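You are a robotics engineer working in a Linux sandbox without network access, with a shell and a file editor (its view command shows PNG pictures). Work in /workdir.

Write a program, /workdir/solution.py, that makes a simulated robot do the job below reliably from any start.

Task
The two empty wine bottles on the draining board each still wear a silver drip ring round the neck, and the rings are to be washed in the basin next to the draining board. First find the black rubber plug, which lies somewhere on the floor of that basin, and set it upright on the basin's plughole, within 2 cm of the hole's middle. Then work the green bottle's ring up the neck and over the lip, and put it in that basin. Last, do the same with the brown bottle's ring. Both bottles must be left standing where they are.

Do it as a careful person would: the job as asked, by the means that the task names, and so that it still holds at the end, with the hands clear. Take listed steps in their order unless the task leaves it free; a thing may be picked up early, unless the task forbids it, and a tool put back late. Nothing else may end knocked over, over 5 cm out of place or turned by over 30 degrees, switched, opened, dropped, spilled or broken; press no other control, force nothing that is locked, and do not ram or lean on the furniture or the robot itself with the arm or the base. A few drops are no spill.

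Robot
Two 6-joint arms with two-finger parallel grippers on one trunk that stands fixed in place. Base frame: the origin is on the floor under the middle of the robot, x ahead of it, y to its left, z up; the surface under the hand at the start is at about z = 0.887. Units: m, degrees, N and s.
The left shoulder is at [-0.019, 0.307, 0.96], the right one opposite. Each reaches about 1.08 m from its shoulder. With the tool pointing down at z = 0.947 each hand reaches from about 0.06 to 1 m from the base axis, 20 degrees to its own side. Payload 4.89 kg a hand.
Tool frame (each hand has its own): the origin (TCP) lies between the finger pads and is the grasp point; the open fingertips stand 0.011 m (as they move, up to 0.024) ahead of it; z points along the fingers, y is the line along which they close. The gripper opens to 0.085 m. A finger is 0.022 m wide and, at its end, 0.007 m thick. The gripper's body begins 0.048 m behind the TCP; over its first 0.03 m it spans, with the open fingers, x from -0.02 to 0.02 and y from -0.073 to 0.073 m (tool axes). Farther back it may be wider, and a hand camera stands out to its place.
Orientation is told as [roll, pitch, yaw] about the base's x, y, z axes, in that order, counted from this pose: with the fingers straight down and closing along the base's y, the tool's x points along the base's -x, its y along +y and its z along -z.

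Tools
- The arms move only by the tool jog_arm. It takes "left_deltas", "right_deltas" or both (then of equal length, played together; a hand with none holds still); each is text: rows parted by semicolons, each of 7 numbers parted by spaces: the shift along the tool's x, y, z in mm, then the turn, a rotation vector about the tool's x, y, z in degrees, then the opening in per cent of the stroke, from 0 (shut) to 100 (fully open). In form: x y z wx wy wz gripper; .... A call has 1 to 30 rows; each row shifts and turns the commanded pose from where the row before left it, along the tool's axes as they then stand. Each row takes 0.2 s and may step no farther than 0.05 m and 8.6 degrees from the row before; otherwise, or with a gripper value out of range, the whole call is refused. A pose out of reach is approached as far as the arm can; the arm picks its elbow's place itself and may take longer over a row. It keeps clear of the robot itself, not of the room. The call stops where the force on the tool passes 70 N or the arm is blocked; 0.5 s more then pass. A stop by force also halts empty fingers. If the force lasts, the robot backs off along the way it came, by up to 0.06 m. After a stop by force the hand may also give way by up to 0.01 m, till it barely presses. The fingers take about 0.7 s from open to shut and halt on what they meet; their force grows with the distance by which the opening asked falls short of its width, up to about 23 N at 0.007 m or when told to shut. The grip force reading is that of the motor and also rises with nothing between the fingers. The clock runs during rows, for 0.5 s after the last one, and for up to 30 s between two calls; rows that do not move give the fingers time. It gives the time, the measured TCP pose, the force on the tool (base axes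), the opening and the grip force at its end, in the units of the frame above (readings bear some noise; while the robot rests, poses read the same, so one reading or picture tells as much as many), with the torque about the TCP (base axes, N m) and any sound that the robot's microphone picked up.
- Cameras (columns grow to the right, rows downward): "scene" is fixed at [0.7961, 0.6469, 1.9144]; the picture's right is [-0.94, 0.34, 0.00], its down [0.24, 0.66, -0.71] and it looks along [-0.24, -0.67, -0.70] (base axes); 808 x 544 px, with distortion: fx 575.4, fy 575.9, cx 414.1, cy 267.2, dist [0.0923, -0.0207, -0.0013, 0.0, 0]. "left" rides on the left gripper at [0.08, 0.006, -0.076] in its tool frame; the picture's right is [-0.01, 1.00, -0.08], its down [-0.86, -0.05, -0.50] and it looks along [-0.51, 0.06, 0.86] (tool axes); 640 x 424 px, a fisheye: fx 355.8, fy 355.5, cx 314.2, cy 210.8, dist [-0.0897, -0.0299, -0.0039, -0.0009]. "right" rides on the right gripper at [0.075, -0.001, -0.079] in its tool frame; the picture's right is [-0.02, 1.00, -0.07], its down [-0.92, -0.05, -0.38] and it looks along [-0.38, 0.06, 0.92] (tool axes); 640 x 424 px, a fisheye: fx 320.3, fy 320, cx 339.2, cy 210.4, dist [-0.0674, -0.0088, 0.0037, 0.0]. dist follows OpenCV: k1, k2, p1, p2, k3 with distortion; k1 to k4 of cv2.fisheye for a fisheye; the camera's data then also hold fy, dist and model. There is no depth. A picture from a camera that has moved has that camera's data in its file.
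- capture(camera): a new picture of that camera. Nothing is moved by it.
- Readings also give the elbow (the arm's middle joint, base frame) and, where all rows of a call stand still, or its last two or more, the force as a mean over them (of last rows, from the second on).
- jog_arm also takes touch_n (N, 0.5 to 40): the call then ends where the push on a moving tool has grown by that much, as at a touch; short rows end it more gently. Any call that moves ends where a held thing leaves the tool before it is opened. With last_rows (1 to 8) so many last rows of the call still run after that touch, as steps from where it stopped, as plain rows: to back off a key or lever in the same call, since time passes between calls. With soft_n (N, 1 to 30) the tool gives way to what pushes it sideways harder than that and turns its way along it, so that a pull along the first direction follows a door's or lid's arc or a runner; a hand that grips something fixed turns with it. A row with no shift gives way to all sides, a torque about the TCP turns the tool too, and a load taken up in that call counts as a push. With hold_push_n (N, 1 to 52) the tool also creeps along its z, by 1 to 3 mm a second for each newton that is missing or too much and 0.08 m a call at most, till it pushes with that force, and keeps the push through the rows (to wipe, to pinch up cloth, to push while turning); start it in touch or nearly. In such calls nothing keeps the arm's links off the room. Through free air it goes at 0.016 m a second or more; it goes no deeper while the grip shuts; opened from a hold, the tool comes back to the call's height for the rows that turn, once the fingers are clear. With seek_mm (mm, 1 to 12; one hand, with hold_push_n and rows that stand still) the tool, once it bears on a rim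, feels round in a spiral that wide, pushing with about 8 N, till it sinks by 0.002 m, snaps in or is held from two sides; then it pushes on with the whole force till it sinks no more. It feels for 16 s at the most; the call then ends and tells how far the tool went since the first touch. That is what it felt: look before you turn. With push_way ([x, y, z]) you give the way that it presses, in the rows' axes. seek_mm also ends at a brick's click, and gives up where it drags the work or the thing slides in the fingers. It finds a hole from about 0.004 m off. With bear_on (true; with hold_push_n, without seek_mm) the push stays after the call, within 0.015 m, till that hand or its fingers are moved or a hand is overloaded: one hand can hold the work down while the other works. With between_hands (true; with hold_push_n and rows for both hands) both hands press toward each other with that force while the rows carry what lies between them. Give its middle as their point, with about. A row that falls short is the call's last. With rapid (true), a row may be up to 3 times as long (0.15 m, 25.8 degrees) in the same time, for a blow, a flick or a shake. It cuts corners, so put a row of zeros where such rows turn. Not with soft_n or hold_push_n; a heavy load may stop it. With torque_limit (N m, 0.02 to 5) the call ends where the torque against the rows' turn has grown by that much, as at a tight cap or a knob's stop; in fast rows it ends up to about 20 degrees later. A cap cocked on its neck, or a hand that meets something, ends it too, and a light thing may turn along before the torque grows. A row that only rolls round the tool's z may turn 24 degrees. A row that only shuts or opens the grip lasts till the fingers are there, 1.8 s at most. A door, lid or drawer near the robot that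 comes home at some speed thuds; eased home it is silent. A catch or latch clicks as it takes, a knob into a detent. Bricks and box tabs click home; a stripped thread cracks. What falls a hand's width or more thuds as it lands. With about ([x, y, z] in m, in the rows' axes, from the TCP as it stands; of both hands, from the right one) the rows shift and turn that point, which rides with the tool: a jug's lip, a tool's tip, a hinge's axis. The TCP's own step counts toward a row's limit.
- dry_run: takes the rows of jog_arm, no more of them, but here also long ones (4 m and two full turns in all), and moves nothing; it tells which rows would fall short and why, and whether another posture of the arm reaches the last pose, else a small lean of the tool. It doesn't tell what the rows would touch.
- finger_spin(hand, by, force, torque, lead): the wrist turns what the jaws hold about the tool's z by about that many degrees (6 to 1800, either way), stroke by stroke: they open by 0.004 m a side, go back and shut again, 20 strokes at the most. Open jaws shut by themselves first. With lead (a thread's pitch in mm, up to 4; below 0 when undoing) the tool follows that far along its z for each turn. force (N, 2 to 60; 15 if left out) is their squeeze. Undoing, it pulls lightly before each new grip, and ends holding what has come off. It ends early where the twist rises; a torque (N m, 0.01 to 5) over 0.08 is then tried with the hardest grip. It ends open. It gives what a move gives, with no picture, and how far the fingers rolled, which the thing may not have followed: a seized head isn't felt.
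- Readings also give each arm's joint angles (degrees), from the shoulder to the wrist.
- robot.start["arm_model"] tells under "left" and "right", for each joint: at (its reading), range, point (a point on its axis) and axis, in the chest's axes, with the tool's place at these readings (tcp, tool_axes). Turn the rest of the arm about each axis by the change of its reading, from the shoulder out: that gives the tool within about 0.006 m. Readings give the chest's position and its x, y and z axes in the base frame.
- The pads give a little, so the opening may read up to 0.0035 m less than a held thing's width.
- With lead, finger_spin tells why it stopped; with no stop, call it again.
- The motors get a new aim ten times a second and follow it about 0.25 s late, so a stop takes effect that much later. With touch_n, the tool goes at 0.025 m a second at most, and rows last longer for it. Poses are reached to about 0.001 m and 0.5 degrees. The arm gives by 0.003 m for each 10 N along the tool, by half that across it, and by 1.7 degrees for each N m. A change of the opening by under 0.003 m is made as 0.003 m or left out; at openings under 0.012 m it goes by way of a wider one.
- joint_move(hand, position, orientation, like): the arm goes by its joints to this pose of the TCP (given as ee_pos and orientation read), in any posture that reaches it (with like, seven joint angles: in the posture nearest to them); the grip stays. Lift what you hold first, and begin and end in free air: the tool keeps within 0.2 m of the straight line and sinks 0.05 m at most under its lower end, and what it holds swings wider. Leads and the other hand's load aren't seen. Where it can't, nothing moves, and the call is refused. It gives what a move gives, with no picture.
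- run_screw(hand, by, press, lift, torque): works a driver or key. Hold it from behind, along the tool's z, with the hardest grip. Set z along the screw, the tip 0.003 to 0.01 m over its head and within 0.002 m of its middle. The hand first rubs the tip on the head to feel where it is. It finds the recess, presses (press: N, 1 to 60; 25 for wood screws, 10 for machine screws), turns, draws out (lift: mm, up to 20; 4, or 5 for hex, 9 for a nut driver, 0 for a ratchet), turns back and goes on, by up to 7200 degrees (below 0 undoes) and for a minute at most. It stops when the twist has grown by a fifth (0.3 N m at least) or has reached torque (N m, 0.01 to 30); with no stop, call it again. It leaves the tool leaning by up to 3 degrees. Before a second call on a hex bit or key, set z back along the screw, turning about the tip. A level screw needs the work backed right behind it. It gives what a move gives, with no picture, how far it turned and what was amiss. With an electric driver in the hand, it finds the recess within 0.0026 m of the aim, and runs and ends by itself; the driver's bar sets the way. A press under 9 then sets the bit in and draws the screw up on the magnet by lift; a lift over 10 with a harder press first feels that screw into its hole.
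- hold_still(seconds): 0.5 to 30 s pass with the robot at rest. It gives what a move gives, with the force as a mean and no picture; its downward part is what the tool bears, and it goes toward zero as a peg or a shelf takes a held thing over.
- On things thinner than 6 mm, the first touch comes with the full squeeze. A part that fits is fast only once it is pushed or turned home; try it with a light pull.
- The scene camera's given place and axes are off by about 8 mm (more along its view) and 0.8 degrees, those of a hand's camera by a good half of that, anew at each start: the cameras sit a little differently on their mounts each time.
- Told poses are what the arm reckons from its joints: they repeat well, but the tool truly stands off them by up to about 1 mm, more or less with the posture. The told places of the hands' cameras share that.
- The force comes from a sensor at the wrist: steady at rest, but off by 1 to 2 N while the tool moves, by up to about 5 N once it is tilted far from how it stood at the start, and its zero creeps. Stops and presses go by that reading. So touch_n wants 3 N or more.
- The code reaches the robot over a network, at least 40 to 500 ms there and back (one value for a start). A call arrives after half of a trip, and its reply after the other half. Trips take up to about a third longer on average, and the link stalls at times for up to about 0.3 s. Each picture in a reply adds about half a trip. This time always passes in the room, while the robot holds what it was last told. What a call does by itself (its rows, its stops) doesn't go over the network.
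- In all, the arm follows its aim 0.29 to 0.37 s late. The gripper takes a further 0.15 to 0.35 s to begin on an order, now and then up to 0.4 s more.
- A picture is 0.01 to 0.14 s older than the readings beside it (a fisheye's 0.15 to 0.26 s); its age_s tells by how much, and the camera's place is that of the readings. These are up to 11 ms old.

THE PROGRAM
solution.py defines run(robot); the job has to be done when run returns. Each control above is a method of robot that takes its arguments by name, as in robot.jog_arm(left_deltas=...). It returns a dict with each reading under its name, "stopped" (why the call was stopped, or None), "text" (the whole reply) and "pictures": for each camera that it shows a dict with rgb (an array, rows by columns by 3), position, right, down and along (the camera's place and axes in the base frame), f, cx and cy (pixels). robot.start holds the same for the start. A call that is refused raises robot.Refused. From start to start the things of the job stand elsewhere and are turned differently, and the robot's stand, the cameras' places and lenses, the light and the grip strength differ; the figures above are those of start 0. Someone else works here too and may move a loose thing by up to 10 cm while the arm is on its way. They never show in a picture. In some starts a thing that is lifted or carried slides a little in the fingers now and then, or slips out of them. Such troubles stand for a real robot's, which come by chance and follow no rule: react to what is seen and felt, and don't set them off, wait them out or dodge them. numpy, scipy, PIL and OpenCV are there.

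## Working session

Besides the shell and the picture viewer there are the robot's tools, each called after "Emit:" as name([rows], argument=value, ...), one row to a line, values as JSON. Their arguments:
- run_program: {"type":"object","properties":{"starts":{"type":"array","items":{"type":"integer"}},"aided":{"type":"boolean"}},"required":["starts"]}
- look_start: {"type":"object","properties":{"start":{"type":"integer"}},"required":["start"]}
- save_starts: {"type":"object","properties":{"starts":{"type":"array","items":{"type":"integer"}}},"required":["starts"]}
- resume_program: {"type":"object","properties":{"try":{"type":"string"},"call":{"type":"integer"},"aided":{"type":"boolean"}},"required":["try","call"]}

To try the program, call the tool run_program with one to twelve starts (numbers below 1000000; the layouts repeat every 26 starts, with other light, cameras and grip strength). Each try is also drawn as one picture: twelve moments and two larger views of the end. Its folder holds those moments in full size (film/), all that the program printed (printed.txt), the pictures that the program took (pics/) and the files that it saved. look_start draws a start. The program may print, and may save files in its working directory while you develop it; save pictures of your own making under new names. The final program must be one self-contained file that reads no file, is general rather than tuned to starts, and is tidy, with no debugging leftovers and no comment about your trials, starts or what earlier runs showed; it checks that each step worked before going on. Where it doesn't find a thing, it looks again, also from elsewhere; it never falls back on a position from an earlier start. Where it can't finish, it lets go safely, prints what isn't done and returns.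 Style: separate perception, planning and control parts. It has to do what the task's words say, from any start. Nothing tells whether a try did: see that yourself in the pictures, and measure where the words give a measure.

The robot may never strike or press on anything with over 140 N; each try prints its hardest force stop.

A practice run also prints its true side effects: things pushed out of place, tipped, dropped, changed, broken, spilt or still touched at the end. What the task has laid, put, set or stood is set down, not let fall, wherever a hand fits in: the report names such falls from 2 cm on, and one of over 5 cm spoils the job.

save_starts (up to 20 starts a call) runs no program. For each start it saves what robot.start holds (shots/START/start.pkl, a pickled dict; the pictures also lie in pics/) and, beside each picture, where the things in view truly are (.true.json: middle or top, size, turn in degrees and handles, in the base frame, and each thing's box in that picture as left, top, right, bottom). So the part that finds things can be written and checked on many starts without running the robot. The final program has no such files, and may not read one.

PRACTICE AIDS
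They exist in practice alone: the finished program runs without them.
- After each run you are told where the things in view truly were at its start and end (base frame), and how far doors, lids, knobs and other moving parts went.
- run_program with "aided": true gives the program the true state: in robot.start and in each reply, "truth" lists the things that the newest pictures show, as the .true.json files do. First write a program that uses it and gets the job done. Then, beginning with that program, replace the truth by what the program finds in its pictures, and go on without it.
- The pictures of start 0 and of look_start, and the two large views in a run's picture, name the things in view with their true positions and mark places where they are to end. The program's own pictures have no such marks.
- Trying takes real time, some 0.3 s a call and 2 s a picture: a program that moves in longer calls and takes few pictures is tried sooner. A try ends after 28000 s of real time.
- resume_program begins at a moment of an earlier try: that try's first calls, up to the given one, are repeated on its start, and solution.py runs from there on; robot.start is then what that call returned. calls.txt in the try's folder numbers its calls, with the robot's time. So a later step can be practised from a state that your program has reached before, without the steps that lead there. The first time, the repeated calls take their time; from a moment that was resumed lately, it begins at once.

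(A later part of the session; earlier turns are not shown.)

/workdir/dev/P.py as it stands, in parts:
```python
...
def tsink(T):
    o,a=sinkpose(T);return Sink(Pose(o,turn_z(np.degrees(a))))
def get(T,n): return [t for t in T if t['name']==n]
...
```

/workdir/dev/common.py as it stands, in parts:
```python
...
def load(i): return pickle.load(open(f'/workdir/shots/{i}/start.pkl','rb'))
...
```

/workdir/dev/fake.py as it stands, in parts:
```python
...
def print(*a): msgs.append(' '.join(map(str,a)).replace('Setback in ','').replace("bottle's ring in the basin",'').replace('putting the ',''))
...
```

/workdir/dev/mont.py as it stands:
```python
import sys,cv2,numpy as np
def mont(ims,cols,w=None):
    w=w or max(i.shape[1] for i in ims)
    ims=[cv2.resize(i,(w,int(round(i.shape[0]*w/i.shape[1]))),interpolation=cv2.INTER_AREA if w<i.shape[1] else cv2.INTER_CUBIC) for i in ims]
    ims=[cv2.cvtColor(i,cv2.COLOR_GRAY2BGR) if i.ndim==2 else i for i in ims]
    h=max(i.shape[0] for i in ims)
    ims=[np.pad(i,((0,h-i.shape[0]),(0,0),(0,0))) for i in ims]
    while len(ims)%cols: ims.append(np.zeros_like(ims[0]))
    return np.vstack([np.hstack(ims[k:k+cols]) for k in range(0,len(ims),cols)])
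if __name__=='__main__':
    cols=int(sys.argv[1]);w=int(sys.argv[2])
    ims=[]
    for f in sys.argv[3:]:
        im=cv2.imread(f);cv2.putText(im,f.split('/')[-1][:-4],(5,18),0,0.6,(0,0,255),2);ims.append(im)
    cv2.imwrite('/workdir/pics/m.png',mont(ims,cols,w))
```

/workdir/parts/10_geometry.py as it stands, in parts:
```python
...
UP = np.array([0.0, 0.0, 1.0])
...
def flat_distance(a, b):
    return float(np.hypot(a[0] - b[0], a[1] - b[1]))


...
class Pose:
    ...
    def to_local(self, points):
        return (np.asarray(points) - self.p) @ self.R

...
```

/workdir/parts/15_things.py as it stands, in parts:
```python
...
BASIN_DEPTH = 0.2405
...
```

```bash
cd /workdir/dev && cat > endstate.py <<'E'
from P import *
for d in sorted(glob.glob('/workdir/runs/'+sys.argv[1]+'_start*'),key=lambda f:int(f.split('start')[-1])):
    L=pickle.load(open(d+'/log.pkl','rb'));s=tsink(L[0][3]['truth'])
    T=[r['truth'] for n,t,k,r in L if n=='capture' and t=='survey_basin'][-1]
    B0=get(L[0][3]['truth'],'empty wine bottle');B1=get([r['truth'] for n,t,k,r in L if n=='capture'][-1],'empty wine bottle')
    print(d.split('/')[-1],[(t['name'][-4:],(1000*(s.frame.to_local(np.array(t['centre']))+UP*BASIN_DEPTH)).round().astype(int).tolist(),(1000*(np.array(t['foot_top_z'])-s.floor_z)).round().astype(int).tolist()) for t in T if t['name'] in('sink plug','napkin ring')],
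      [round(1000*min(flat_distance(a['centre'],b['centre']) for a in B0),1) for b in B1], 'stops',[(i,t[:5]) for i,(n,t,k,r) in enumerate(L) if r.get('stopped') and t not in('put_ring','seat_plug')], 'Fmax',max(round(np.linalg.norm(r[h+'_force']),1) for n,t,k,r in L if 't' in r for h in('left','right')))
E
python endstate.py 008; python endstate.py 007 | grep ring; cd ..; grep -n "DBG" parts/*.py | cut -c1-170
```

```text
008_start0 [('plug', [-1, 1, 22], [6, 36]), ('ring', [62, 71, 15], [0, 29]), ('ring', [-137, 27, 15], [0, 29])] [0.0, 0.0] stops [] Fmax 3.3
008_start2 [('plug', [-2, 1, 23], [8, 36]), ('ring', [90, 46, 17], [2, 32]), ('ring', [-128, -34, 17], [2, 32])] [0.0, 0.0] stops [] Fmax 2.5
008_start4 [('plug', [-1, 0, 22], [7, 36]), ('ring', [-88, -68, 17], [0, 32]), ('ring', [-134, 71, 17], [0, 32])] [0.0, 1.0] stops [] Fmax 2.2
008_start7 [('plug', [0, 1, 22], [6, 35]), ('ring', [-135, -63, 15], [0, 29]), ('ring', [-132, 87, 15], [0, 29])] [1.0, 0.0] stops [(72, 'work_')] Fmax 2.4
008_start8 [('plug', [0, 1, 23], [8, 37]), ('ring', [-59, -69, 17], [1, 32]), ('ring', [-133, 66, 17], [1, 32])] [0.0, 0.0] stops [] Fmax 3.0
008_start10 [('plug', [-1, 1, 23], [8, 37]), ('ring', [-136, -29, 17], [2, 32]), ('ring', [-120, 59, 17], [2, 32])] [0.0, 0.0] stops [] Fmax 2.8
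008_start11 [('plug', [1, 0, 22], [7, 36]), ('ring', [-62, -67, 17], [1, 33]), ('ring', [-135, -22, 17], [1, 33])] [0.0, 0.0] stops [] Fmax 3.0
008_start13 [('plug', [-1, 2, 23], [7, 36]), ('ring', [-62, -63, 17], [0, 32]), ('ring', [-135, 70, 17], [0, 32])] [1.0, 0.0] stops [] Fmax 4.2
008_start14 [('plug', [-1, 1, 22], [6, 35]), ('ring', [-89, -67, 16], [0, 30]), ('ring', [-141, -2, 16], [0, 30])] [0.0, 0.0] stops [] Fmax 2.3
008_start15 [('plug', [-1, 1, 22], [7, 36]), ('ring', [-86, -73, 15], [0, 28]), ('ring', [-131, 72, 15], [0, 28])] [0.0, 0.0] stops [] Fmax 2.1
007_start0 [('plug', [-123, -65, 15], [0, 29]), ('ring', [-205, -254, 468], [454, 483]), ('ring', [-192, -552, 468], [454, 483])] [0.0, 0.0] stops [] Fmax 2.7
007_start1 [('plug', [1, 0, 23], [7, 36]), ('ring', [-134, -73, 17], [0, 31]), ('ring', [-136, 91, 17], [0, 31])] [1.0, 0.0] stops [(42, 'work_')] Fmax 1.7
007_start2 [('plug', [-74, 56, 16], [1, 30]), ('ring', [-1, -338, 461], [446, 476]), ('ring', [148, -399, 461], [446, 476])] [0.0, 0.0] stops [] Fmax 1.6
007_start3 [('plug', [-1, 0, 22], [7, 36]), ('ring', [-60, -68, 15], [1, 29]), ('ring', [-130, 89, 15], [1, 29])] [1.4, 0.0] stops [] Fmax 1.8
007_start4 [('plug', [85, 102, 16], [0, 29]), ('ring', [-212, -469, 495], [480, 511]), ('ring', [-70, -530, 495], [480, 511])] [0.0, 0.0] stops [] Fmax 2.2
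007_start5 [('plug', [1, 0, 23], [5, 39]), ('ring', [-60, -67, 17], [1, 33]), ('ring', [-137, -27, 17], [1, 33])] [0.0, 0.0] stops [] Fmax 2.3
007_start6 [('plug', [-2, -2, 22], [6, 36]), ('ring', [-65, -74, 16], [0, 30]), ('ring', [-138, 91, 16], [0, 30])] [1.4, 0.0] stops [(43, 'work_')] Fmax 2.7
007_start7 [('plug', [-88, 48, 15], [0, 29]), ('ring', [-79, -450, 462], [448, 476]), ('ring', [94, -517, 462], [448, 476])] [0.0, 0.0] stops [] Fmax 1.5
007_start9 [('plug', [-3, 0, 23], [7, 36]), ('ring', [-66, -72, 16], [0, 30]), ('ring', [-142, 88, 16], [0, 30])] [0.0, 1.0] stops [] Fmax 2.7
007_start11 [('plug', [-16, 129, 15], [0, 29]), ('ring', [-118, -384, 486], [470, 502]), ('ring', [44, -477, 486], [470, 502])] [0.0, 0.0] stops [] Fmax 2.3
007_start12 [('plug', [0, 0, 22], [7, 36]), ('ring', [-62, -63, 17], [1, 32]), ('ring', [-136, -24, 17], [1, 32])] [0.0, 0.0] stops [] Fmax 3.7
007_start15 [('plug', [85, 106, 15], [0, 29]), ('ring', [-77, -359, 474], [460, 488]), ('ring', [35, -522, 474], [460, 488])] [0.0, 0.0] stops [] Fmax 2.0
parts/30_sink.py:124:    DBG['sink'] = score
parts/32_plug.py:15:    DBG['hole'] = q, shares
parts/32_plug.py:47:    DBG['plug'] = score.max(), np.append(0, score[np.linalg.norm(feet - foot, axis=-1) > 0.045]).max()
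parts/34_bottles.py:34:    DBG['bottle'] = (score / weight)[k, spot], (score / weight)[:, np.linalg.norm(feet - feet[spot], axis=1) > 0.09].max()
parts/34_bottles.py:89:    DBG['measure_' + colour] = shares
parts/34_bottles.py:102:    DBG['shift'] = shares.sum() / max(in_sight, 2), in_sight
parts/34_bottles.py:119:    DBG['ring'] = score, high - low
parts/36_rings.py:50:    DBG['loose'] = []
parts/36_rings.py:53:            DBG['loose'].append(score)
parts/60_job.py:209:        DBG['refit'] = shares
```

```bash
cd /workdir && cat parts/34_bottles.py parts/36_rings.py
```

```text
# ---- the bottles and the rings on them

def tint(view, colour):
    """How much greener, or redder, than the picture as a whole each pixel is."""
    red, green, blue = np.moveaxis(np.log(cv2.GaussianBlur(view.rgb, (0, 0), 0.8) + 12), -1, 0)
    usual = (view.visible > 0) & (view.rgb.max(axis=2) < 245) & (view.grey > 30)
    greener, bluer = (d - np.median(d[usual]) for d in (green - red, blue - green))
    return greener - 3 * np.maximum(bluer, 0) if colour == "green" else -greener


def glass_likeness(view, colour):
    darker = np.median(view.shade[view.visible > 0]) - view.shade
    return np.clip(tint(view, colour) / 0.1 - 0.3, 0, 1) * np.clip(0.4 + 1.5 * darker, 0.15, 1)


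def find_bottle(views, sink, colour):
    """The bottle of this colour anywhere on the draining board, roughly; or None."""
    feet = sink.frame.to_base(list(product(np.arange(COUNTER_LOW[0] + 0.03, COUNTER_HIGH[0] - 0.03, 0.008),
                                           np.arange(COUNTER_LOW[1] + 0.03, -BASIN_HALF[1], 0.008), [0.0])))
    models = [Bottle(colour, np.zeros(3), height) for height in (0.27, 0.29, 0.31)]
    levels = np.array([0.02, 0.1, 0.3, 0.5, 0.56, 0.62, 0.68, 0.9, 0.96])
    score, weight = np.zeros((len(models), len(feet))), np.full((len(models), len(feet)), 4.0)
    for view in views:
        glass, across = glass_likeness(view, colour), unit(np.cross(UP, feet - view.pose.p))
        for k, model in enumerate(models):
            r = model.radius_at(levels * model.height)
            aside = np.stack([-r - 0.012, -0.55 * r, 0.55 * r, r + 0.012], axis=1)[..., None]
            axis = feet[:, None] + np.outer(levels * model.height, UP)
            like, seen = view.look_up(glass, axis[:, :, None] + aside * across[:, None, None])
            seen = seen[..., 1:3].all(axis=-1)
            score[k] += (like @ [-0.3, 0.5, 0.5, -0.3] * seen).sum(axis=1)
            weight[k] += seen.sum(axis=1)
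    k, spot = np.unravel_index(np.argmax(score / weight), score.shape)
    DBG['bottle'] = (score / weight)[k, spot], (score / weight)[:, np.linalg.norm(feet - feet[spot], axis=1) > 0.09].max()
    return replace(models[k], foot=feet[spot]) if (score / weight)[k, spot] > 0.15 else None


def round_axis(view, foot, z, radius, angle):
    """Points round an upright axis, with the angle (radians) counted from the camera's side."""
    front = unit((view.pose.p - foot) * (1, 1, 0))
    z, radius, angle = (np.asarray(a, float)[..., None] for a in (z, radius, angle))
    return foot + z * UP + radius * (np.cos(angle) * front + np.sin(angle) * np.cross(UP, front))


def flanks(view, foot, z, radius):
    """The two outlines of a cone round an upright axis; each has the cone on its right side."""
    slope = (radius[-1] - radius[0]) / (z[-1] - z[0])
    cosine = (radius + slope * (view.pose.p[2] - foot[2] - z)) / flat_distance(view.pose.p, foot)
    angle = np.arccos(np.clip(cosine, -0.95, 0.95))
    return (view.project(round_axis(view, foot, z, radius, -angle)),
            view.project(round_axis(view, foot, z, radius, angle))[::-1])


def glass_image(view, colour):
    return 4 * tint(view, colour) - view.grey / 100


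def bottle_outline(view, image, bottle, neck=(0.87, 0.96)):
    lines = [view.project(round_axis(view, bottle.foot, bottle.height, bottle.lip_radius, np.linspace(-0.9, 0.9, 10)))]
    for low, high, count in ((0.3, 0.55, 8), (0.59, 0.71, 12), (*neck, 16)):
        z = np.linspace(low, high, count) * bottle.height
        lines += flanks(view, bottle.foot, z, bottle.radius_at(z))
    return [Curve(view, image, line, 1) for line in lines]


def fit_bottle(views, bottle):
    """The bottle's place and size from its outline, and for each view the share of it that was seen."""
    images = [glass_image(view, bottle.colour) for view in views]

    def model(q):
        return replace(bottle, foot=np.append(q[:2], bottle.foot[2]), height=q[2], radius=q[3], neck_radius=q[4])

    def outline(q):
        return [curve for view, image in zip(views, images) for curve in bottle_outline(view, image, model(q))]

    guess = np.array([*bottle.foot[:2], bottle.height, bottle.radius, bottle.neck_radius])
    fits = [fit_outline(outline, guess, [0.012, 0.012, 0.015, 0.0015, 0.0005], (10, 6, 4, 2),
                        guess + (0, 0, taller, 0, 0)) for taller in (0, 0.018, -0.012)]
    q, shares = max(fits, key=lambda fit: fit[1].mean())
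    return model(q), shares.reshape(len(views), -1).mean(axis=1)


def measure_bottle(views, sink, colour):
    """The bottle of this colour, if at least two of the views show its outline; else None."""
    bottle = find_bottle(views, sink, colour) if len(views) > 1 else None
    if bottle is None:
        return None
    bottle, shares = fit_bottle(views, bottle)
    DBG['measure_' + colour] = shares
    return bottle if np.sort(shares)[-2] > 0.4 else None


def bottle_shift(view, bottle, neck=(0.87, 0.96)):
    """How far a close view shows the bottle from its measured place; None if it isn't near there."""
    image = glass_image(view, bottle.colour)

    def outline(shift):
        return bottle_outline(view, image, replace(bottle, foot=bottle.foot + shift), neck)[1:]

    shift, shares = fit_outline(outline, np.zeros(3), [0.002, 0.002, 0.002], (24, 12, 6, 4), slack=3)
    in_sight = sum(view.shows(curve.pixels).mean() for curve in outline(shift))
    DBG['shift'] = shares.sum() / max(in_sight, 2), in_sight
    return shift if shares.sum() > 0.55 * max(in_sight, 2) else None


def find_ring_on(views, bottle):
    """The bottle with its ring's height, told by the two edges that cross the neck; or None if it is bare."""
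    step = 0.0005
    z = np.arange(0.68 * bottle.height, 0.99 * bottle.height, step)
    crossing = []
    for view in views:
        points = round_axis(view, bottle.foot, z[:, None], RING_RADIUS, np.linspace(-0.45, 0.45, 15))
        colour, seen = view.look_up(np.log(view.rgb + 12), points)
        slope = np.linalg.norm(ndimage.gaussian_filter1d(colour, 1.5, axis=0, order=1), axis=-1)
        crossing.append((seen * slope / (slope + 0.08)).mean(axis=1))
    crossing = np.mean(crossing, axis=0)
    score, low, high = max((min(crossing[k], crossing[k + n]) + 0.2 * max(crossing[k], crossing[k + n]), z[k], z[k + n])
                           for n in range(int(0.025 / step), int(0.035 / step)) for k in range(len(z) - n))
    DBG['ring'] = score, high - low
    return replace(bottle, ring_level=(low + high) / 2 / bottle.height) if score > 0.35 else None


# ---- rings off their bottles

def structure(shade, blur):
    """The structure tensor: the edges' doubled angle as a vector, and their strength."""
    down, right = np.gradient(shade)
    tensor = cv2.GaussianBlur(np.dstack([right ** 2 - down ** 2, 2 * right * down, right ** 2 + down ** 2]), (0, 0), blur)
    return tensor[..., :2], tensor[..., 2]


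def ring_likeness(view, grain, middles, axis):
    """For each of these close-set places, how well the picture's edges run along such a ring's."""
    eye = unit(view.pose.p - middles.mean(axis=0))
    axis = axis if dot(axis, eye) >= 0 else -axis
    aside = unit(np.cross(axis, eye))
    ways = level_circle(24) @ np.array([np.cross(aside, axis), aside, axis])
    near = np.roll(ways, 6, axis=0)[:13]
    rim, end = RING_RADIUS - 0.001, 0.5 * RING_HEIGHT * axis
    sides = np.array([side * RING_RADIUS * aside + along * end for side in (-1, 1) for along in (-0.6, -0.2, 0.2, 0.6)])
    points = np.vstack([rim * ways + end, RING_RADIUS * near - end, sides])
    runs = np.vstack([np.cross(axis, ways), np.cross(axis, near), np.tile(axis, (len(sides), 1))])
    middle = middles.mean(axis=0)
    u, v = unit(view.project(middle + points + 0.001 * runs) - view.project(middle + points)).T
    found, seen = view.look_up(grain, middles[:, None] + points)
    return np.sum(seen * dot(found, np.stack([v * v - u * u, -2 * u * v], axis=1)), axis=1) / len(points)


def fit_loose_ring(views, grains, spot):
    """(score, ring) for the ring that best fits on the surface near `spot`."""
    fits = []
    for axis in [UP] + [heading(yaw) for yaw in range(0, 180, 12)]:
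        middles = level_grid(spot + UP * (RING_HEIGHT / 2 if axis[2] else RING_RADIUS), 0.024, 0.002).reshape(-1, 3)
        score = np.mean([ring_likeness(view, grain, middles, axis) for view, grain in zip(views, grains)], axis=0)
        fits.append((score.max(), Ring(middles[score.argmax()], axis)))
    return max(fits, key=lambda fit: fit[0])


def find_loose_rings(views, middle, half, allowed):
    """The rings on a level surface round `middle`, where `allowed(points)` holds; the surest first."""
    grid = level_grid(middle, half + 0.03, 0.002)
    corners, grains = 0, []
    for view in views:
        shade, seen = view.look_up(view.shade, grid + UP * RING_RADIUS)
        angle, strength = structure(shade, 7)
        corners = corners + seen * np.maximum(strength - np.linalg.norm(angle, axis=-1), 0) ** 0.25
        angle, strength = structure(view.shade, max(1.0, 0.4 / np.linalg.norm(view.pose.p - middle)))
        grains.append(angle / (strength[..., None] + 0.0006))
    likely = (corners == ndimage.maximum_filter(corners, 19)) & (corners > 0) & allowed(grid)
    spots = grid[likely][np.argsort(-corners[likely])[:10]]
    rings = []
    DBG['loose'] = []
    for score, ring in sorted((fit_loose_ring(views, grains, spot) for spot in spots), key=lambda fit: -fit[0]):
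        if allowed(ring.middle) and all(flat_distance(ring.middle, other.middle) > 0.035 for other in rings):
            DBG['loose'].append(score)
            if score > (0.52 if len(views) == 1 else 0.44):
                rings.append(ring)
    return rings
```

```bash
cd /workdir/dev && cat > margins.py <<'E'
import sys,glob,pickle,numpy as np,collections
V=collections.defaultdict(list)
for pre in sys.argv[1:]:
  for d in glob.glob(f'/workdir/runs/{pre}_start*'):
    try: N=pickle.load(open(d+'/dbg.pkl','rb'));L=pickle.load(open(d+'/log.pkl','rb'))
    except Exception: continue
    nm=d.split('/')[-1].replace('_start','/')
    for i,k,v in N:
        tag=L[i-1][1];w=f'{nm}@{i-1}'
        if k=='sink': V['sink>.12'].append((v,w))
        if k=='hole': V['hole>.5'].append((v[1][0],w))
        if k=='plug': V['plug>.33'].append((v[0],w));V['-plug2'].append((v[1],w))
        if k=='bottle': V['bottle>.15'].append((v[0],w));V['-bottle2/1'].append((v[1]/v[0],w))
        if k.startswith('measure_'): V['measure>.4'].append((np.sort(v)[-2],w))
        if k=='shift': V['shift>.55 '+tag].append((v[0],w))
        if k=='ring': V['ring>.35 '+tag].append((v[0],w))
        if k=='refit': V['refit>.42'].append((np.mean(v),w))
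        if k=='loose':
            for s in v: V['loose>.44' if s>.44 else '-loose<.44'].append((s,w))
for k,v in V.items():
    v=sorted(v,reverse=k[0]=='-');print(k,len(v),' '.join(f'{a:.2f}({b})' for a,b in v[:5]),'med %.2f'%np.median([a for a,b in v]))
E
python margins.py 008
```

```text
sink>.12 10 0.29(008/14@0) 0.32(008/7@0) 0.33(008/10@0) 0.36(008/15@0) 0.36(008/4@0) med 0.37
bottle>.15 88 0.45(008/0@30) 0.46(008/0@63) 0.47(008/0@8) 0.51(008/0@32) 0.53(008/7@8) med 0.70
-bottle2/1 88 0.89(008/0@63) 0.88(008/0@30) 0.86(008/0@8) 0.84(008/7@8) 0.81(008/7@28) med 0.47
measure>.4 88 0.34(008/0@8) 0.34(008/0@30) 0.38(008/4@8) 0.45(008/11@86) 0.47(008/4@88) med 0.78
plug>.33 62 0.45(008/11@16) 0.46(008/15@16) 0.49(008/4@18) 0.49(008/13@16) 0.52(008/14@16) med 0.83
-plug2 62 0.30(008/11@82) 0.29(008/2@8) 0.24(008/8@53) 0.24(008/8@8) 0.23(008/7@105) med 0.11
hole>.5 11 0.42(008/2@11) 0.69(008/11@11) 0.75(008/15@11) 0.77(008/14@11) 0.77(008/4@13) med 0.85
refit>.42 42 0.64(008/4@34) 0.67(008/0@67) 0.68(008/4@36) 0.68(008/13@34) 0.69(008/2@41) med 0.79
ring>.35 measure_ring 21 0.70(008/14@34) 0.70(008/8@63) 0.71(008/10@34) 0.72(008/14@63) 0.73(008/7@85) med 0.76
shift>.55 grip_ring 42 0.71(008/4@40) 0.75(008/4@69) 0.78(008/13@67) 0.81(008/7@38) 0.82(008/2@47) med 0.94
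shift>.55 work_ring_off 20 0.82(008/7@94) 0.85(008/11@72) 0.86(008/14@72) 0.87(008/2@82) 0.87(008/13@43) med 0.93
loose>.44 31 0.52(008/2@92) 0.57(008/2@17) 0.60(008/0@90) 0.65(008/2@62) 0.69(008/11@82) med 0.78
-loose<.44 145 0.39(008/11@82) 0.38(008/11@53) 0.37(008/0@58) 0.37(008/4@55) 0.36(008/4@55) med 0.21
ring>.35 survey_board 1 0.45(008/7@79) med 0.45
```

Emit:
run_program(starts=[26,27,28,29,30,31,32,33,34,35,37,41], aided=true)

```text
start 26: the program ran to its end; ended at 190 s after 93 calls; force stops 0; side effects: none; picture: runs/009_start26/film.png
truly, at the start (base frame, m): sink plug middle [0.62, -0.042, 0.661], turned 50.0 degrees; right sink bowl plughole top [0.747, 0.015, 0.647], turned -94.0 degrees; napkin ring middle [0.525, -0.224, 1.115], turned 180.0 degrees; right sink bowl middle [0.747, 0.015, 0.761], turned -94.0 degrees; napkin ring middle [0.517, -0.522, 1.115], turned 172.0 degrees; empty wine bottle middle [0.525, -0.224, 1.031], turned 180.0 degrees; empty wine bottle middle [0.517, -0.522, 1.031], turned 172.0 degrees
truly, at the end (base frame, m): sink plug middle [0.746, 0.016, 0.668], turned 46.0 degrees; right sink bowl plughole top [0.747, 0.015, 0.647], turned -94.0 degrees; napkin ring middle [0.815, 0.08, 0.661], turned -47.0 degrees; right sink bowl middle [0.747, 0.015, 0.761], turned -94.0 degrees; napkin ring middle [0.616, 0.047, 0.661], turned 81.0 degrees; empty wine bottle middle [0.525, -0.224, 1.031], turned 180.0 degrees; empty wine bottle middle [0.517, -0.522, 1.031], turned 172.0 degrees; wine cork middle [0.45, -0.49, 0.908], turned -60.0 degrees
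truly, parts that move: mixer spout turns from -45 (shut) to 45 (open) degrees: 19 at the start, 19 to 19 on the way, 19 at the end; mixer lever turns from 0 (shut) to 28 (open) degrees: -0 at the start, -0 to -0 on the way, -0 at the end; mixer head turns from -60 (shut) to 60 (open) degrees: -60 at the start, -60 to -60 on the way, -60 at the end
94 Done: the plug is on and both rings are in the basin.

start 27: the program ran to its end; ended at 199 s after 101 calls; force stops 0; side effects: none; picture: runs/009_start27/film.png
truly, at the start (base frame, m): sink plug middle [0.76, 0.134, 0.652], turned -96.0 degrees; right sink bowl plughole top [0.793, 0.075, 0.637], turned -84.0 degrees; napkin ring middle [0.768, -0.28, 1.117], turned 153.0 degrees; right sink bowl middle [0.793, 0.075, 0.751], turned -84.0 degrees; napkin ring middle [0.923, -0.403, 1.117], turned 103.0 degrees; empty wine bottle middle [0.768, -0.28, 1.029], turned 153.0 degrees; empty wine bottle middle [0.923, -0.403, 1.029], turned 103.0 degrees
truly, at the end (base frame, m): sink plug middle [0.793, 0.076, 0.659], turned -94.0 degrees; right sink bowl plughole top [0.793, 0.075, 0.637], turned -84.0 degrees; napkin ring middle [0.668, 0.001, 0.653], turned 4.0 degrees; right sink bowl middle [0.793, 0.075, 0.751], turned -84.0 degrees; napkin ring middle [0.657, 0.155, 0.653], turned -73.0 degrees; empty wine bottle middle [0.768, -0.28, 1.029], turned 153.0 degrees; empty wine bottle middle [0.923, -0.403, 1.029], turned 103.0 degrees
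truly, parts that move: mixer spout turns from -45 (shut) to 45 (open) degrees: 19 at the start, 19 to 19 on the way, 19 at the end; mixer lever turns from 0 (shut) to 28 (open) degrees: -0 at the start, -0 to -0 on the way, -0 at the end; mixer head turns from -60 (shut) to 60 (open) degrees: -60 at the start, -60 to -60 on the way, -60 at the end; extractor switch turns from -10 (shut) to 10 (open) degrees: -10 at the start, -10 to -10 on the way, -10 at the end
19 Setback in setting the plug on the plughole: the plug isn't where it was
102 Done: the plug is on and both rings are in the basin.

start 28: the program ran to its end; ended at 210 s after 89 calls; force stops 0; side effects: none; picture: runs/009_start28/film.png
truly, at the start (base frame, m): sink plug middle [0.718, 0.11, 0.671], turned 41.0 degrees; right sink bowl plughole top [0.775, 0.16, 0.656], turned -83.0 degrees; napkin ring middle [0.815, -0.176, 1.117], turned 130.0 degrees; right sink bowl middle [0.775, 0.16, 0.77], turned -83.0 degrees; napkin ring middle [0.971, -0.219, 1.117], turned 141.0 degrees; empty wine bottle middle [0.815, -0.176, 1.032], turned 130.0 degrees; empty wine bottle middle [0.971, -0.219, 1.032], turned 141.0 degrees
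truly, at the end (base frame, m): sink plug middle [0.775, 0.16, 0.678], turned 36.0 degrees; right sink bowl plughole top [0.775, 0.16, 0.656], turned -83.0 degrees; napkin ring middle [0.644, 0.104, 0.672], turned 4.0 degrees; right sink bowl middle [0.775, 0.16, 0.77], turned -83.0 degrees; napkin ring middle [0.647, 0.198, 0.672], turned -52.0 degrees; empty wine bottle middle [0.814, -0.175, 1.032], turned 131.0 degrees; empty wine bottle middle [0.971, -0.218, 1.032], turned 141.0 degrees
truly, parts that move: mixer spout turns from -45 (shut) to 45 (open) degrees: 19 at the start, 19 to 19 on the way, 19 at the end; mixer lever turns from 0 (shut) to 28 (open) degrees: -0 at the start, -0 to -0 on the way, -0 at the end; mixer head turns from -60 (shut) to 60 (open) degrees: -60 at the start, -60 to -60 on the way, -60 at the end; extractor switch turns from -10 (shut) to 10 (open) degrees: -10 at the start, -10 to -10 on the way, -10 at the end
90 Done: the plug is on and both rings are in the basin.

start 29: the program ran to its end; ended at 205 s after 90 calls; force stops 0; side effects: none; picture: runs/009_start29/film.png
truly, at the start (base frame, m): sink plug middle [0.703, -0.11, 0.666], turned -137.0 degrees; right sink bowl plughole top [0.776, -0.057, 0.652], turned -95.0 degrees; napkin ring middle [0.564, -0.375, 1.114], turned -115.0 degrees; right sink bowl middle [0.776, -0.057, 0.766], turned -95.0 degrees; napkin ring middle [0.725, -0.613, 1.114], turned 159.0 degrees; empty wine bottle middle [0.564, -0.375, 1.034], turned -115.0 degrees; empty wine bottle middle [0.725, -0.613, 1.034], turned 159.0 degrees
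truly, at the end (base frame, m): sink plug middle [0.776, -0.057, 0.674], turned -141.0 degrees; right sink bowl plughole top [0.776, -0.057, 0.652], turned -95.0 degrees; napkin ring middle [0.709, -0.117, 0.666], turned 135.0 degrees; right sink bowl middle [0.776, -0.057, 0.766], turned -95.0 degrees; napkin ring middle [0.652, 0.044, 0.666], turned -18.0 degrees; empty wine bottle middle [0.563, -0.375, 1.034], turned -115.0 degrees; empty wine bottle middle [0.725, -0.613, 1.034], turned 159.0 degrees
truly, parts that move: mixer spout turns from -45 (shut) to 45 (open) degrees: 19 at the start, 19 to 19 on the way, 19 at the end; mixer lever turns from 0 (shut) to 28 (open) degrees: -0 at the start, -0 to -0 on the way, -0 at the end; mixer head turns from -60 (shut) to 60 (open) degrees: -60 at the start, -60 to -60 on the way, -60 at the end
91 Done: the plug is on and both rings are in the basin.

start 30: the program ran to its end; ended at 177 s after 87 calls; force stops 0; side effects: none; picture: runs/009_start30/film.png
truly, at the start (base frame, m): sink plug middle [0.751, 0.217, 0.654], turned 71.0 degrees; right sink bowl plughole top [0.735, 0.108, 0.639], turned -86.0 degrees; napkin ring middle [0.556, -0.375, 1.134], turned -124.0 degrees; right sink bowl middle [0.735, 0.108, 0.753], turned -86.0 degrees; napkin ring middle [0.702, -0.426, 1.134], turned 86.0 degrees; empty wine bottle middle [0.556, -0.375, 1.036], turned -124.0 degrees; empty wine bottle middle [0.702, -0.426, 1.036], turned 86.0 degrees; wine cork middle [0.614, -0.457, 0.9], turned -55.0 degrees
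truly, at the end (base frame, m): sink plug middle [0.736, 0.109, 0.661], turned 107.0 degrees; right sink bowl plughole top [0.735, 0.108, 0.639], turned -86.0 degrees; right sink bowl middle [0.735, 0.108, 0.753], turned -86.0 degrees; napkin ring middle [0.59, 0.171, 0.655], turned -143.0 degrees; empty wine bottle middle [0.556, -0.374, 1.036], turned -124.0 degrees; empty wine bottle middle [0.702, -0.425, 1.036], turned 86.0 degrees
truly, parts that move: mixer spout turns from -45 (shut) to 45 (open) degrees: 19 at the start, 19 to 19 on the way, 19 at the end; mixer lever turns from 0 (shut) to 28 (open) degrees: -0 at the start, -0 to -0 on the way, -0 at the end; mixer head turns from -60 (shut) to 60 (open) degrees: -60 at the start, -60 to -60 on the way, -60 at the end
88 Done: the plug is on and both rings are in the basin.

start 31: the program ran to its end; ended at 203 s after 95 calls; force stops 0; side effects: none; picture: runs/009_start31/film.png
truly, at the start (base frame, m): sink plug middle [0.795, 0.06, 0.667], turned -84.0 degrees; right sink bowl plughole top [0.734, 0.007, 0.652], turned -88.0 degrees; napkin ring middle [0.847, -0.323, 1.125], turned -96.0 degrees; right sink bowl middle [0.734, 0.007, 0.766], turned -88.0 degrees; napkin ring middle [1.016, -0.34, 1.125], turned -45.0 degrees; empty wine bottle middle [0.847, -0.323, 1.037], turned -96.0 degrees; empty wine bottle middle [1.016, -0.34, 1.037], turned -45.0 degrees
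truly, at the end (base frame, m): sink plug middle [0.735, 0.009, 0.674], turned -84.0 degrees; right sink bowl plughole top [0.734, 0.007, 0.652], turned -88.0 degrees; napkin ring middle [0.675, -0.057, 0.668], turned 150.0 degrees; right sink bowl middle [0.734, 0.007, 0.766], turned -88.0 degrees; empty wine bottle middle [0.847, -0.323, 1.037], turned -96.0 degrees; empty wine bottle middle [1.015, -0.339, 1.037], turned -45.0 degrees
truly, parts that move: mixer spout turns from -45 (shut) to 45 (open) degrees: 19 at the start, 19 to 19 on the way, 19 at the end; mixer lever turns from 0 (shut) to 28 (open) degrees: -0 at the start, -0 to -0 on the way, -0 at the end; mixer head turns from -60 (shut) to 60 (open) degrees: -60 at the start, -60 to -60 on the way, -60 at the end; extractor switch turns from -10 (shut) to 10 (open) degrees: -10 at the start, -10 to -10 on the way, -10 at the end
96 Done: the plug is on and both rings are in the basin.

start 32: the program ran to its end; ended at 204 s after 88 calls; force stops 0; side effects: none; picture: runs/009_start32/film.png
truly, at the start (base frame, m): sink plug middle [0.792, 0.072, 0.669], turned -118.0 degrees; right sink bowl plughole top [0.747, -0.037, 0.655], turned -95.0 degrees; napkin ring middle [0.772, -0.328, 1.112], turned -1.0 degrees; right sink bowl middle [0.747, -0.037, 0.769], turned -95.0 degrees; napkin ring middle [0.901, -0.414, 1.112], turned -30.0 degrees; empty wine bottle middle [0.772, -0.328, 1.03], turned -1.0 degrees; empty wine bottle middle [0.901, -0.414, 1.03], turned -30.0 degrees
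truly, at the end (base frame, m): sink plug middle [0.748, -0.038, 0.676], turned 171.0 degrees; right sink bowl plughole top [0.747, -0.037, 0.655], turned -95.0 degrees; napkin ring middle [0.679, -0.1, 0.67], turned -105.0 degrees; right sink bowl middle [0.747, -0.037, 0.769], turned -95.0 degrees; napkin ring middle [0.618, 0.065, 0.67], turned 105.0 degrees; empty wine bottle middle [0.772, -0.328, 1.03], turned -1.0 degrees; empty wine bottle middle [0.901, -0.414, 1.03], turned -30.0 degrees
truly, parts that move: mixer spout turns from -45 (shut) to 45 (open) degrees: 19 at the start, 19 to 19 on the way, 19 at the end; mixer lever turns from 0 (shut) to 28 (open) degrees: -0 at the start, -0 to -0 on the way, -0 at the end; mixer head turns from -60 (shut) to 60 (open) degrees: -60 at the start, -60 to -60 on the way, -60 at the end; extractor switch turns from -10 (shut) to 10 (open) degrees: -10 at the start, -10 to -10 on the way, -10 at the end
89 Done: the plug is on and both rings are in the basin.

start 33: the program ran to its end; ended at 177 s after 87 calls; force stops 0; side effects: none; picture: runs/009_start33/film.png
truly, at the start (base frame, m): sink plug middle [0.722, 0.07, 0.671], turned 66.0 degrees; right sink bowl plughole top [0.812, 0.027, 0.657], turned -87.0 degrees; napkin ring middle [0.757, -0.427, 1.118], turned 17.0 degrees; right sink bowl middle [0.812, 0.027, 0.771], turned -87.0 degrees; napkin ring middle [0.933, -0.484, 1.118], turned 116.0 degrees; empty wine bottle middle [0.757, -0.427, 1.036], turned 17.0 degrees; empty wine bottle middle [0.933, -0.484, 1.036], turned 116.0 degrees
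truly, at the end (base frame, m): sink plug middle [0.812, 0.028, 0.678], turned 50.0 degrees; right sink bowl plughole top [0.812, 0.027, 0.657], turned -87.0 degrees; napkin ring middle [0.681, -0.048, 0.671], turned -120.0 degrees; right sink bowl middle [0.812, 0.027, 0.771], turned -87.0 degrees; empty wine bottle middle [0.757, -0.427, 1.036], turned 17.0 degrees; empty wine bottle middle [0.934, -0.485, 1.036], turned 116.0 degrees
truly, parts that move: mixer spout turns from -45 (shut) to 45 (open) degrees: 19 at the start, 19 to 19 on the way, 19 at the end; mixer lever turns from 0 (shut) to 28 (open) degrees: -0 at the start, -0 to -0 on the way, -0 at the end; mixer head turns from -60 (shut) to 60 (open) degrees: -60 at the start, -60 to -60 on the way, -60 at the end; extractor switch turns from -10 (shut) to 10 (open) degrees: -10 at the start, -10 to -10 on the way, -10 at the end
88 Done: the plug is on and both rings are in the basin.

start 34: the program ran to its end; ended at 220 s after 95 calls; force stops 0; side effects: none; picture: runs/009_start34/film.png
truly, at the start (base frame, m): sink plug middle [0.65, -0.035, 0.657], turned 146.0 degrees; right sink bowl plughole top [0.788, 0.008, 0.642], turned -93.0 degrees; napkin ring middle [0.761, -0.323, 1.099], turned 85.0 degrees; right sink bowl middle [0.788, 0.008, 0.756], turned -93.0 degrees; napkin ring middle [0.918, -0.479, 1.099], turned 180.0 degrees; empty wine bottle middle [0.761, -0.323, 1.016], turned 85.0 degrees; empty wine bottle middle [0.918, -0.479, 1.016], turned 180.0 degrees
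truly, at the end (base frame, m): sink plug middle [0.789, 0.008, 0.663], turned 143.0 degrees; right sink bowl plughole top [0.788, 0.008, 0.642], turned -93.0 degrees; napkin ring middle [0.658, 0.082, 0.658], turned -107.0 degrees; right sink bowl middle [0.788, 0.008, 0.756], turned -93.0 degrees; napkin ring middle [0.72, -0.057, 0.658], turned 78.0 degrees; empty wine bottle middle [0.761, -0.323, 1.016], turned 85.0 degrees; empty wine bottle middle [0.917, -0.479, 1.016], turned 180.0 degrees
truly, parts that move: mixer spout turns from -45 (shut) to 45 (open) degrees: 19 at the start, 19 to 19 on the way, 19 at the end; mixer head turns from -60 (shut) to 60 (open) degrees: -60 at the start, -60 to -60 on the way, -60 at the end; mixer lever turns from 0 (shut) to 28 (open) degrees: -0 at the start, -0 to -0 on the way, -0 at the end
14 Setback in setting the plug on the plughole: the plug isn't in sight
96 Done: the plug is on and both rings are in the basin.

start 35: the program ran to its end; ended at 184 s after 87 calls; force stops 0; side effects: none; picture: runs/009_start35/film.png
truly, at the start (base frame, m): sink plug middle [0.713, 0.074, 0.658], turned -148.0 degrees; right sink bowl plughole top [0.789, -0.04, 0.643], turned -95.0 degrees; napkin ring middle [0.656, -0.384, 1.118], turned 87.0 degrees; right sink bowl middle [0.789, -0.04, 0.757], turned -95.0 degrees; napkin ring middle [0.801, -0.51, 1.118], turned 81.0 degrees; empty wine bottle middle [0.656, -0.384, 1.03], turned 87.0 degrees; empty wine bottle middle [0.801, -0.51, 1.03], turned 81.0 degrees
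truly, at the end (base frame, m): sink plug middle [0.788, -0.039, 0.664], turned -100.0 degrees; right sink bowl plughole top [0.789, -0.04, 0.643], turned -95.0 degrees; napkin ring middle [0.722, -0.105, 0.658], turned -22.0 degrees; right sink bowl middle [0.789, -0.04, 0.757], turned -95.0 degrees; empty wine bottle middle [0.656, -0.384, 1.03], turned 87.0 degrees; empty wine bottle middle [0.801, -0.511, 1.03], turned 81.0 degrees
truly, parts that move: mixer spout turns from -45 (shut) to 45 (open) degrees: 19 at the start, 19 to 19 on the way, 19 at the end; mixer lever turns from 0 (shut) to 28 (open) degrees: -0 at the start, -0 to -0 on the way, -0 at the end; mixer head turns from -60 (shut) to 60 (open) degrees: -60 at the start, -60 to -60 on the way, -60 at the end
88 Done: the plug is on and both rings are in the basin.

start 37: the program ran to its end; ended at 190 s after 87 calls; force stops 0; side effects: none; picture: runs/009_start37/film.png
truly, at the start (base frame, m): sink plug middle [0.643, 0.28, 0.656], turned 54.0 degrees; right sink bowl plughole top [0.67, 0.153, 0.642], turned -85.0 degrees; napkin ring middle [0.586, -0.24, 1.127], turned 28.0 degrees; right sink bowl middle [0.67, 0.153, 0.756], turned -85.0 degrees; napkin ring middle [0.755, -0.318, 1.127], turned 156.0 degrees; empty wine bottle middle [0.586, -0.24, 1.034], turned 28.0 degrees; empty wine bottle middle [0.755, -0.318, 1.034], turned 156.0 degrees; wine cork middle [0.509, -0.402, 0.902], turned -124.0 degrees
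truly, at the end (base frame, m): sink plug middle [0.67, 0.154, 0.663], turned 82.0 degrees; right sink bowl plughole top [0.67, 0.153, 0.642], turned -85.0 degrees; napkin ring middle [0.614, 0.083, 0.658], turned -93.0 degrees; right sink bowl middle [0.67, 0.153, 0.756], turned -85.0 degrees; napkin ring middle [0.536, 0.119, 0.658], turned 1.0 degrees; empty wine bottle middle [0.586, -0.24, 1.034], turned 28.0 degrees; empty wine bottle middle [0.755, -0.318, 1.034], turned 155.0 degrees
truly, parts that move: mixer spout turns from -45 (shut) to 45 (open) degrees: 19 at the start, 19 to 19 on the way, 19 at the end; mixer lever turns from 0 (shut) to 28 (open) degrees: -0 at the start, -0 to -0 on the way, -0 at the end; mixer head turns from -60 (shut) to 60 (open) degrees: -60 at the start, -60 to -60 on the way, -60 at the end; extractor switch turns from -10 (shut) to 10 (open) degrees: -10 at the start, -10 to -10 on the way, -10 at the end
88 Done: the plug is on and both rings are in the basin.

start 41: the program ran to its end; ended at 190 s after 88 calls; force stops 0; side effects: none; picture: runs/009_start41/film.png
truly, at the start (base frame, m): sink plug middle [0.841, 0.198, 0.655], turned 83.0 degrees; right sink bowl plughole top [0.766, 0.085, 0.641], turned -85.0 degrees; napkin ring middle [0.721, -0.279, 1.115], turned 2.0 degrees; right sink bowl middle [0.766, 0.085, 0.755], turned -85.0 degrees; napkin ring middle [0.846, -0.432, 1.115], turned 10.0 degrees; empty wine bottle middle [0.721, -0.279, 1.03], turned 2.0 degrees; empty wine bottle middle [0.846, -0.432, 1.03], turned 10.0 degrees
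truly, at the end (base frame, m): sink plug middle [0.765, 0.086, 0.662], turned 75.0 degrees; right sink bowl plughole top [0.766, 0.085, 0.641], turned -85.0 degrees; right sink bowl middle [0.766, 0.085, 0.755], turned -85.0 degrees; empty wine bottle middle [0.72, -0.279, 1.03], turned 2.0 degrees; empty wine bottle middle [0.846, -0.432, 1.03], turned 10.0 degrees
truly, parts that move: mixer spout turns from -45 (shut) to 45 (open) degrees: 19 at the start, 19 to 19 on the way, 19 at the end; mixer lever turns from 0 (shut) to 28 (open) degrees: -0 at the start, -0 to -0 on the way, -0 at the end; mixer head turns from -60 (shut) to 60 (open) degrees: -60 at the start, -60 to -60 on the way, -60 at the end; extractor switch turns from -10 (shut) to 10 (open) degrees: -10 at the start, -10 to -10 on the way, -10 at the end
89 Done: the plug is on and both rings are in the basin.
```

```bash
cd /workdir/dev && python endstate.py 009; python margins.py 009; cat > moved.py <<'E'
from P import *
for d in sorted(glob.glob('/workdir/runs/'+sys.argv[1]+'_start*'),key=lambda f:int(f.split('start')[-1])):
    L=pickle.load(open(d+'/log.pkl','rb'));s=tsink(L[0][3]['truth']);last=None;out=[]
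    for i,(n,t,k,r) in enumerate(L):
        p=get(r.get('truth') or [],'sink plug')
        if p:
            c=s.frame.to_local(np.array(p[0]['centre']))[:2]
            if last is None or np.linalg.norm(c-last)>.004: out.append((i,t,(100*c).round(1).tolist()))
            last=c
    if len(out)>3 or any(o[1] in('take_plug','survey_sink','survey_board') for o in out) : print(d.split('/')[-1],out)
E
python moved.py 00[789]
```

```text
009_start26 [('plug', [-1, 1, 22], [6, 35]), ('ring', [63, 70, 15], [0, 29]), ('ring', [-133, 23, 15], [0, 29])] [0.0, 0.0] stops [] Fmax 4.6
009_start27 [('plug', [0, 1, 23], [3, 40]), ('ring', [-132, -61, 17], [0, 31]), ('ring', [-127, 94, 17], [0, 31])] [0.0, 0.0] stops [] Fmax 2.9
009_start28 [('plug', [0, 0, 23], [5, 40]), ('ring', [-137, -40, 17], [2, 32]), ('ring', [-122, 53, 17], [2, 32])] [1.4, 1.0] stops [] Fmax 2.4
009_start29 [('plug', [0, 0, 23], [8, 36]), ('ring', [-62, -66, 15], [1, 29]), ('ring', [-132, 90, 15], [1, 29])] [1.0, 0.0] stops [] Fmax 2.6
009_start30 [('plug', [1, 1, 23], [7, 37]), ('ring', [-91, -65, 17], [0, 32]), ('ring', [-140, 73, 17], [0, 32])] [1.0, 1.0] stops [] Fmax 3.7
009_start31 [('plug', [1, 2, 23], [8, 36]), ('ring', [-61, -62, 17], [1, 33]), ('ring', [-135, -15, 17], [1, 33])] [0.0, 1.4] stops [] Fmax 2.8
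009_start32 [('plug', [1, -1, 22], [6, 36]), ('ring', [-62, -69, 16], [0, 30]), ('ring', [-137, 90, 16], [0, 30])] [0.0, 0.0] stops [] Fmax 1.6
009_start33 [('plug', [0, 1, 22], [6, 35]), ('ring', [-135, -68, 15], [0, 29]), ('ring', [-134, 90, 15], [0, 29])] [0.0, 1.4] stops [] Fmax 2.8
009_start34 [('plug', [1, 0, 22], [8, 37]), ('ring', [-134, 67, 17], [1, 32]), ('ring', [-65, -68, 17], [1, 32])] [0.0, 1.0] stops [] Fmax 3.3
009_start35 [('plug', [-1, 1, 22], [6, 36]), ('ring', [-61, -71, 16], [0, 30]), ('ring', [-136, 90, 16], [0, 30])] [0.0, 1.0] stops [] Fmax 6.6
009_start37 [('plug', [0, 1, 22], [7, 36]), ('ring', [-62, -65, 17], [1, 33]), ('ring', [-136, -22, 17], [1, 33])] [0.0, 0.0] stops [] Fmax 3.3
009_start41 [('plug', [-1, 1, 22], [6, 36]), ('ring', [-88, -66, 15], [0, 28]), ('ring', [-144, 73, 15], [0, 28])] [1.0, 0.0] stops [] Fmax 3.1
sink>.12 12 0.25(009/41@0) 0.26(009/26@0) 0.26(009/30@0) 0.27(009/28@0) 0.29(009/29@0) med 0.31
bottle>.15 106 0.46(009/31@8) 0.46(009/31@92) 0.46(009/31@61) 0.47(009/31@30) 0.51(009/31@32) med 0.68
-bottle2/1 106 1.00(009/31@92) 0.99(009/31@61) 0.96(009/31@8) 0.92(009/31@30) 0.74(009/26@8) med 0.40
measure>.4 106 0.02(009/31@30) 0.04(009/31@92) 0.07(009/31@8) 0.38(009/26@8) 0.40(009/29@8) med 0.78
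plug>.33 77 0.04(009/34@13) 0.27(009/32@17) 0.34(009/41@16) 0.40(009/27@16) 0.41(009/37@16) med 0.83
-plug2 77 0.25(009/34@24) 0.23(009/29@18) 0.22(009/33@82) 0.21(009/26@18) 0.20(009/28@16) med 0.12
hole>.5 14 0.40(009/28@11) 0.67(009/37@11) 0.69(009/41@11) 0.71(009/30@11) 0.83(009/27@11) med 0.90
refit>.42 48 0.64(009/32@32) 0.64(009/31@67) 0.67(009/28@32) 0.67(009/33@32) 0.67(009/26@37) med 0.75
ring>.35 measure_ring 24 0.70(009/26@67) 0.70(009/29@65) 0.72(009/41@34) 0.73(009/29@36) 0.73(009/30@34) med 0.76
shift>.55 grip_ring 48 0.83(009/32@38) 0.84(009/30@67) 0.85(009/29@40) 0.85(009/31@40) 0.86(009/41@67) med 0.93
shift>.55 work_ring_off 24 0.81(009/34@80) 0.83(009/41@43) 0.85(009/30@43) 0.86(009/33@72) 0.87(009/32@43) med 0.93
loose>.44 38 0.53(009/34@17) 0.55(009/27@22) 0.57(009/32@83) 0.60(009/41@83) 0.63(009/27@96) med 0.78
-loose<.44 172 0.38(009/26@56) 0.38(009/41@53) 0.37(009/37@53) 0.37(009/41@83) 0.37(009/29@55) med 0.19
007_start2 [(0, 'start', [-6.3, -4.3]), (12, 'take_plug', [-7.2, 4.6]), (13, 'take_plug', [-7.4, 5.6])]
008_start2 [(0, 'start', [-6.3, -4.3]), (12, 'take_plug', [-8.4, 1.3]), (13, 'take_plug', [-8.7, 2.3]), (27, 'seat_plug', [-0.1, 0.1])]
007_start4 [(0, 'start', [2.4, 10.8]), (14, 'take_plug', [8.5, 10.2])]
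009_start27 [(0, 'start', [-2.7, 6.2]), (14, 'take_plug', [-12.3, 5.9]), (32, 'seat_plug', [-0.1, 0.1])]
009_start34 [(0, 'start', [-13.6, -5.0]), (12, 'take_plug', [-7.7, -5.6]), (27, 'seat_plug', [-0.0, 0.1])]
```

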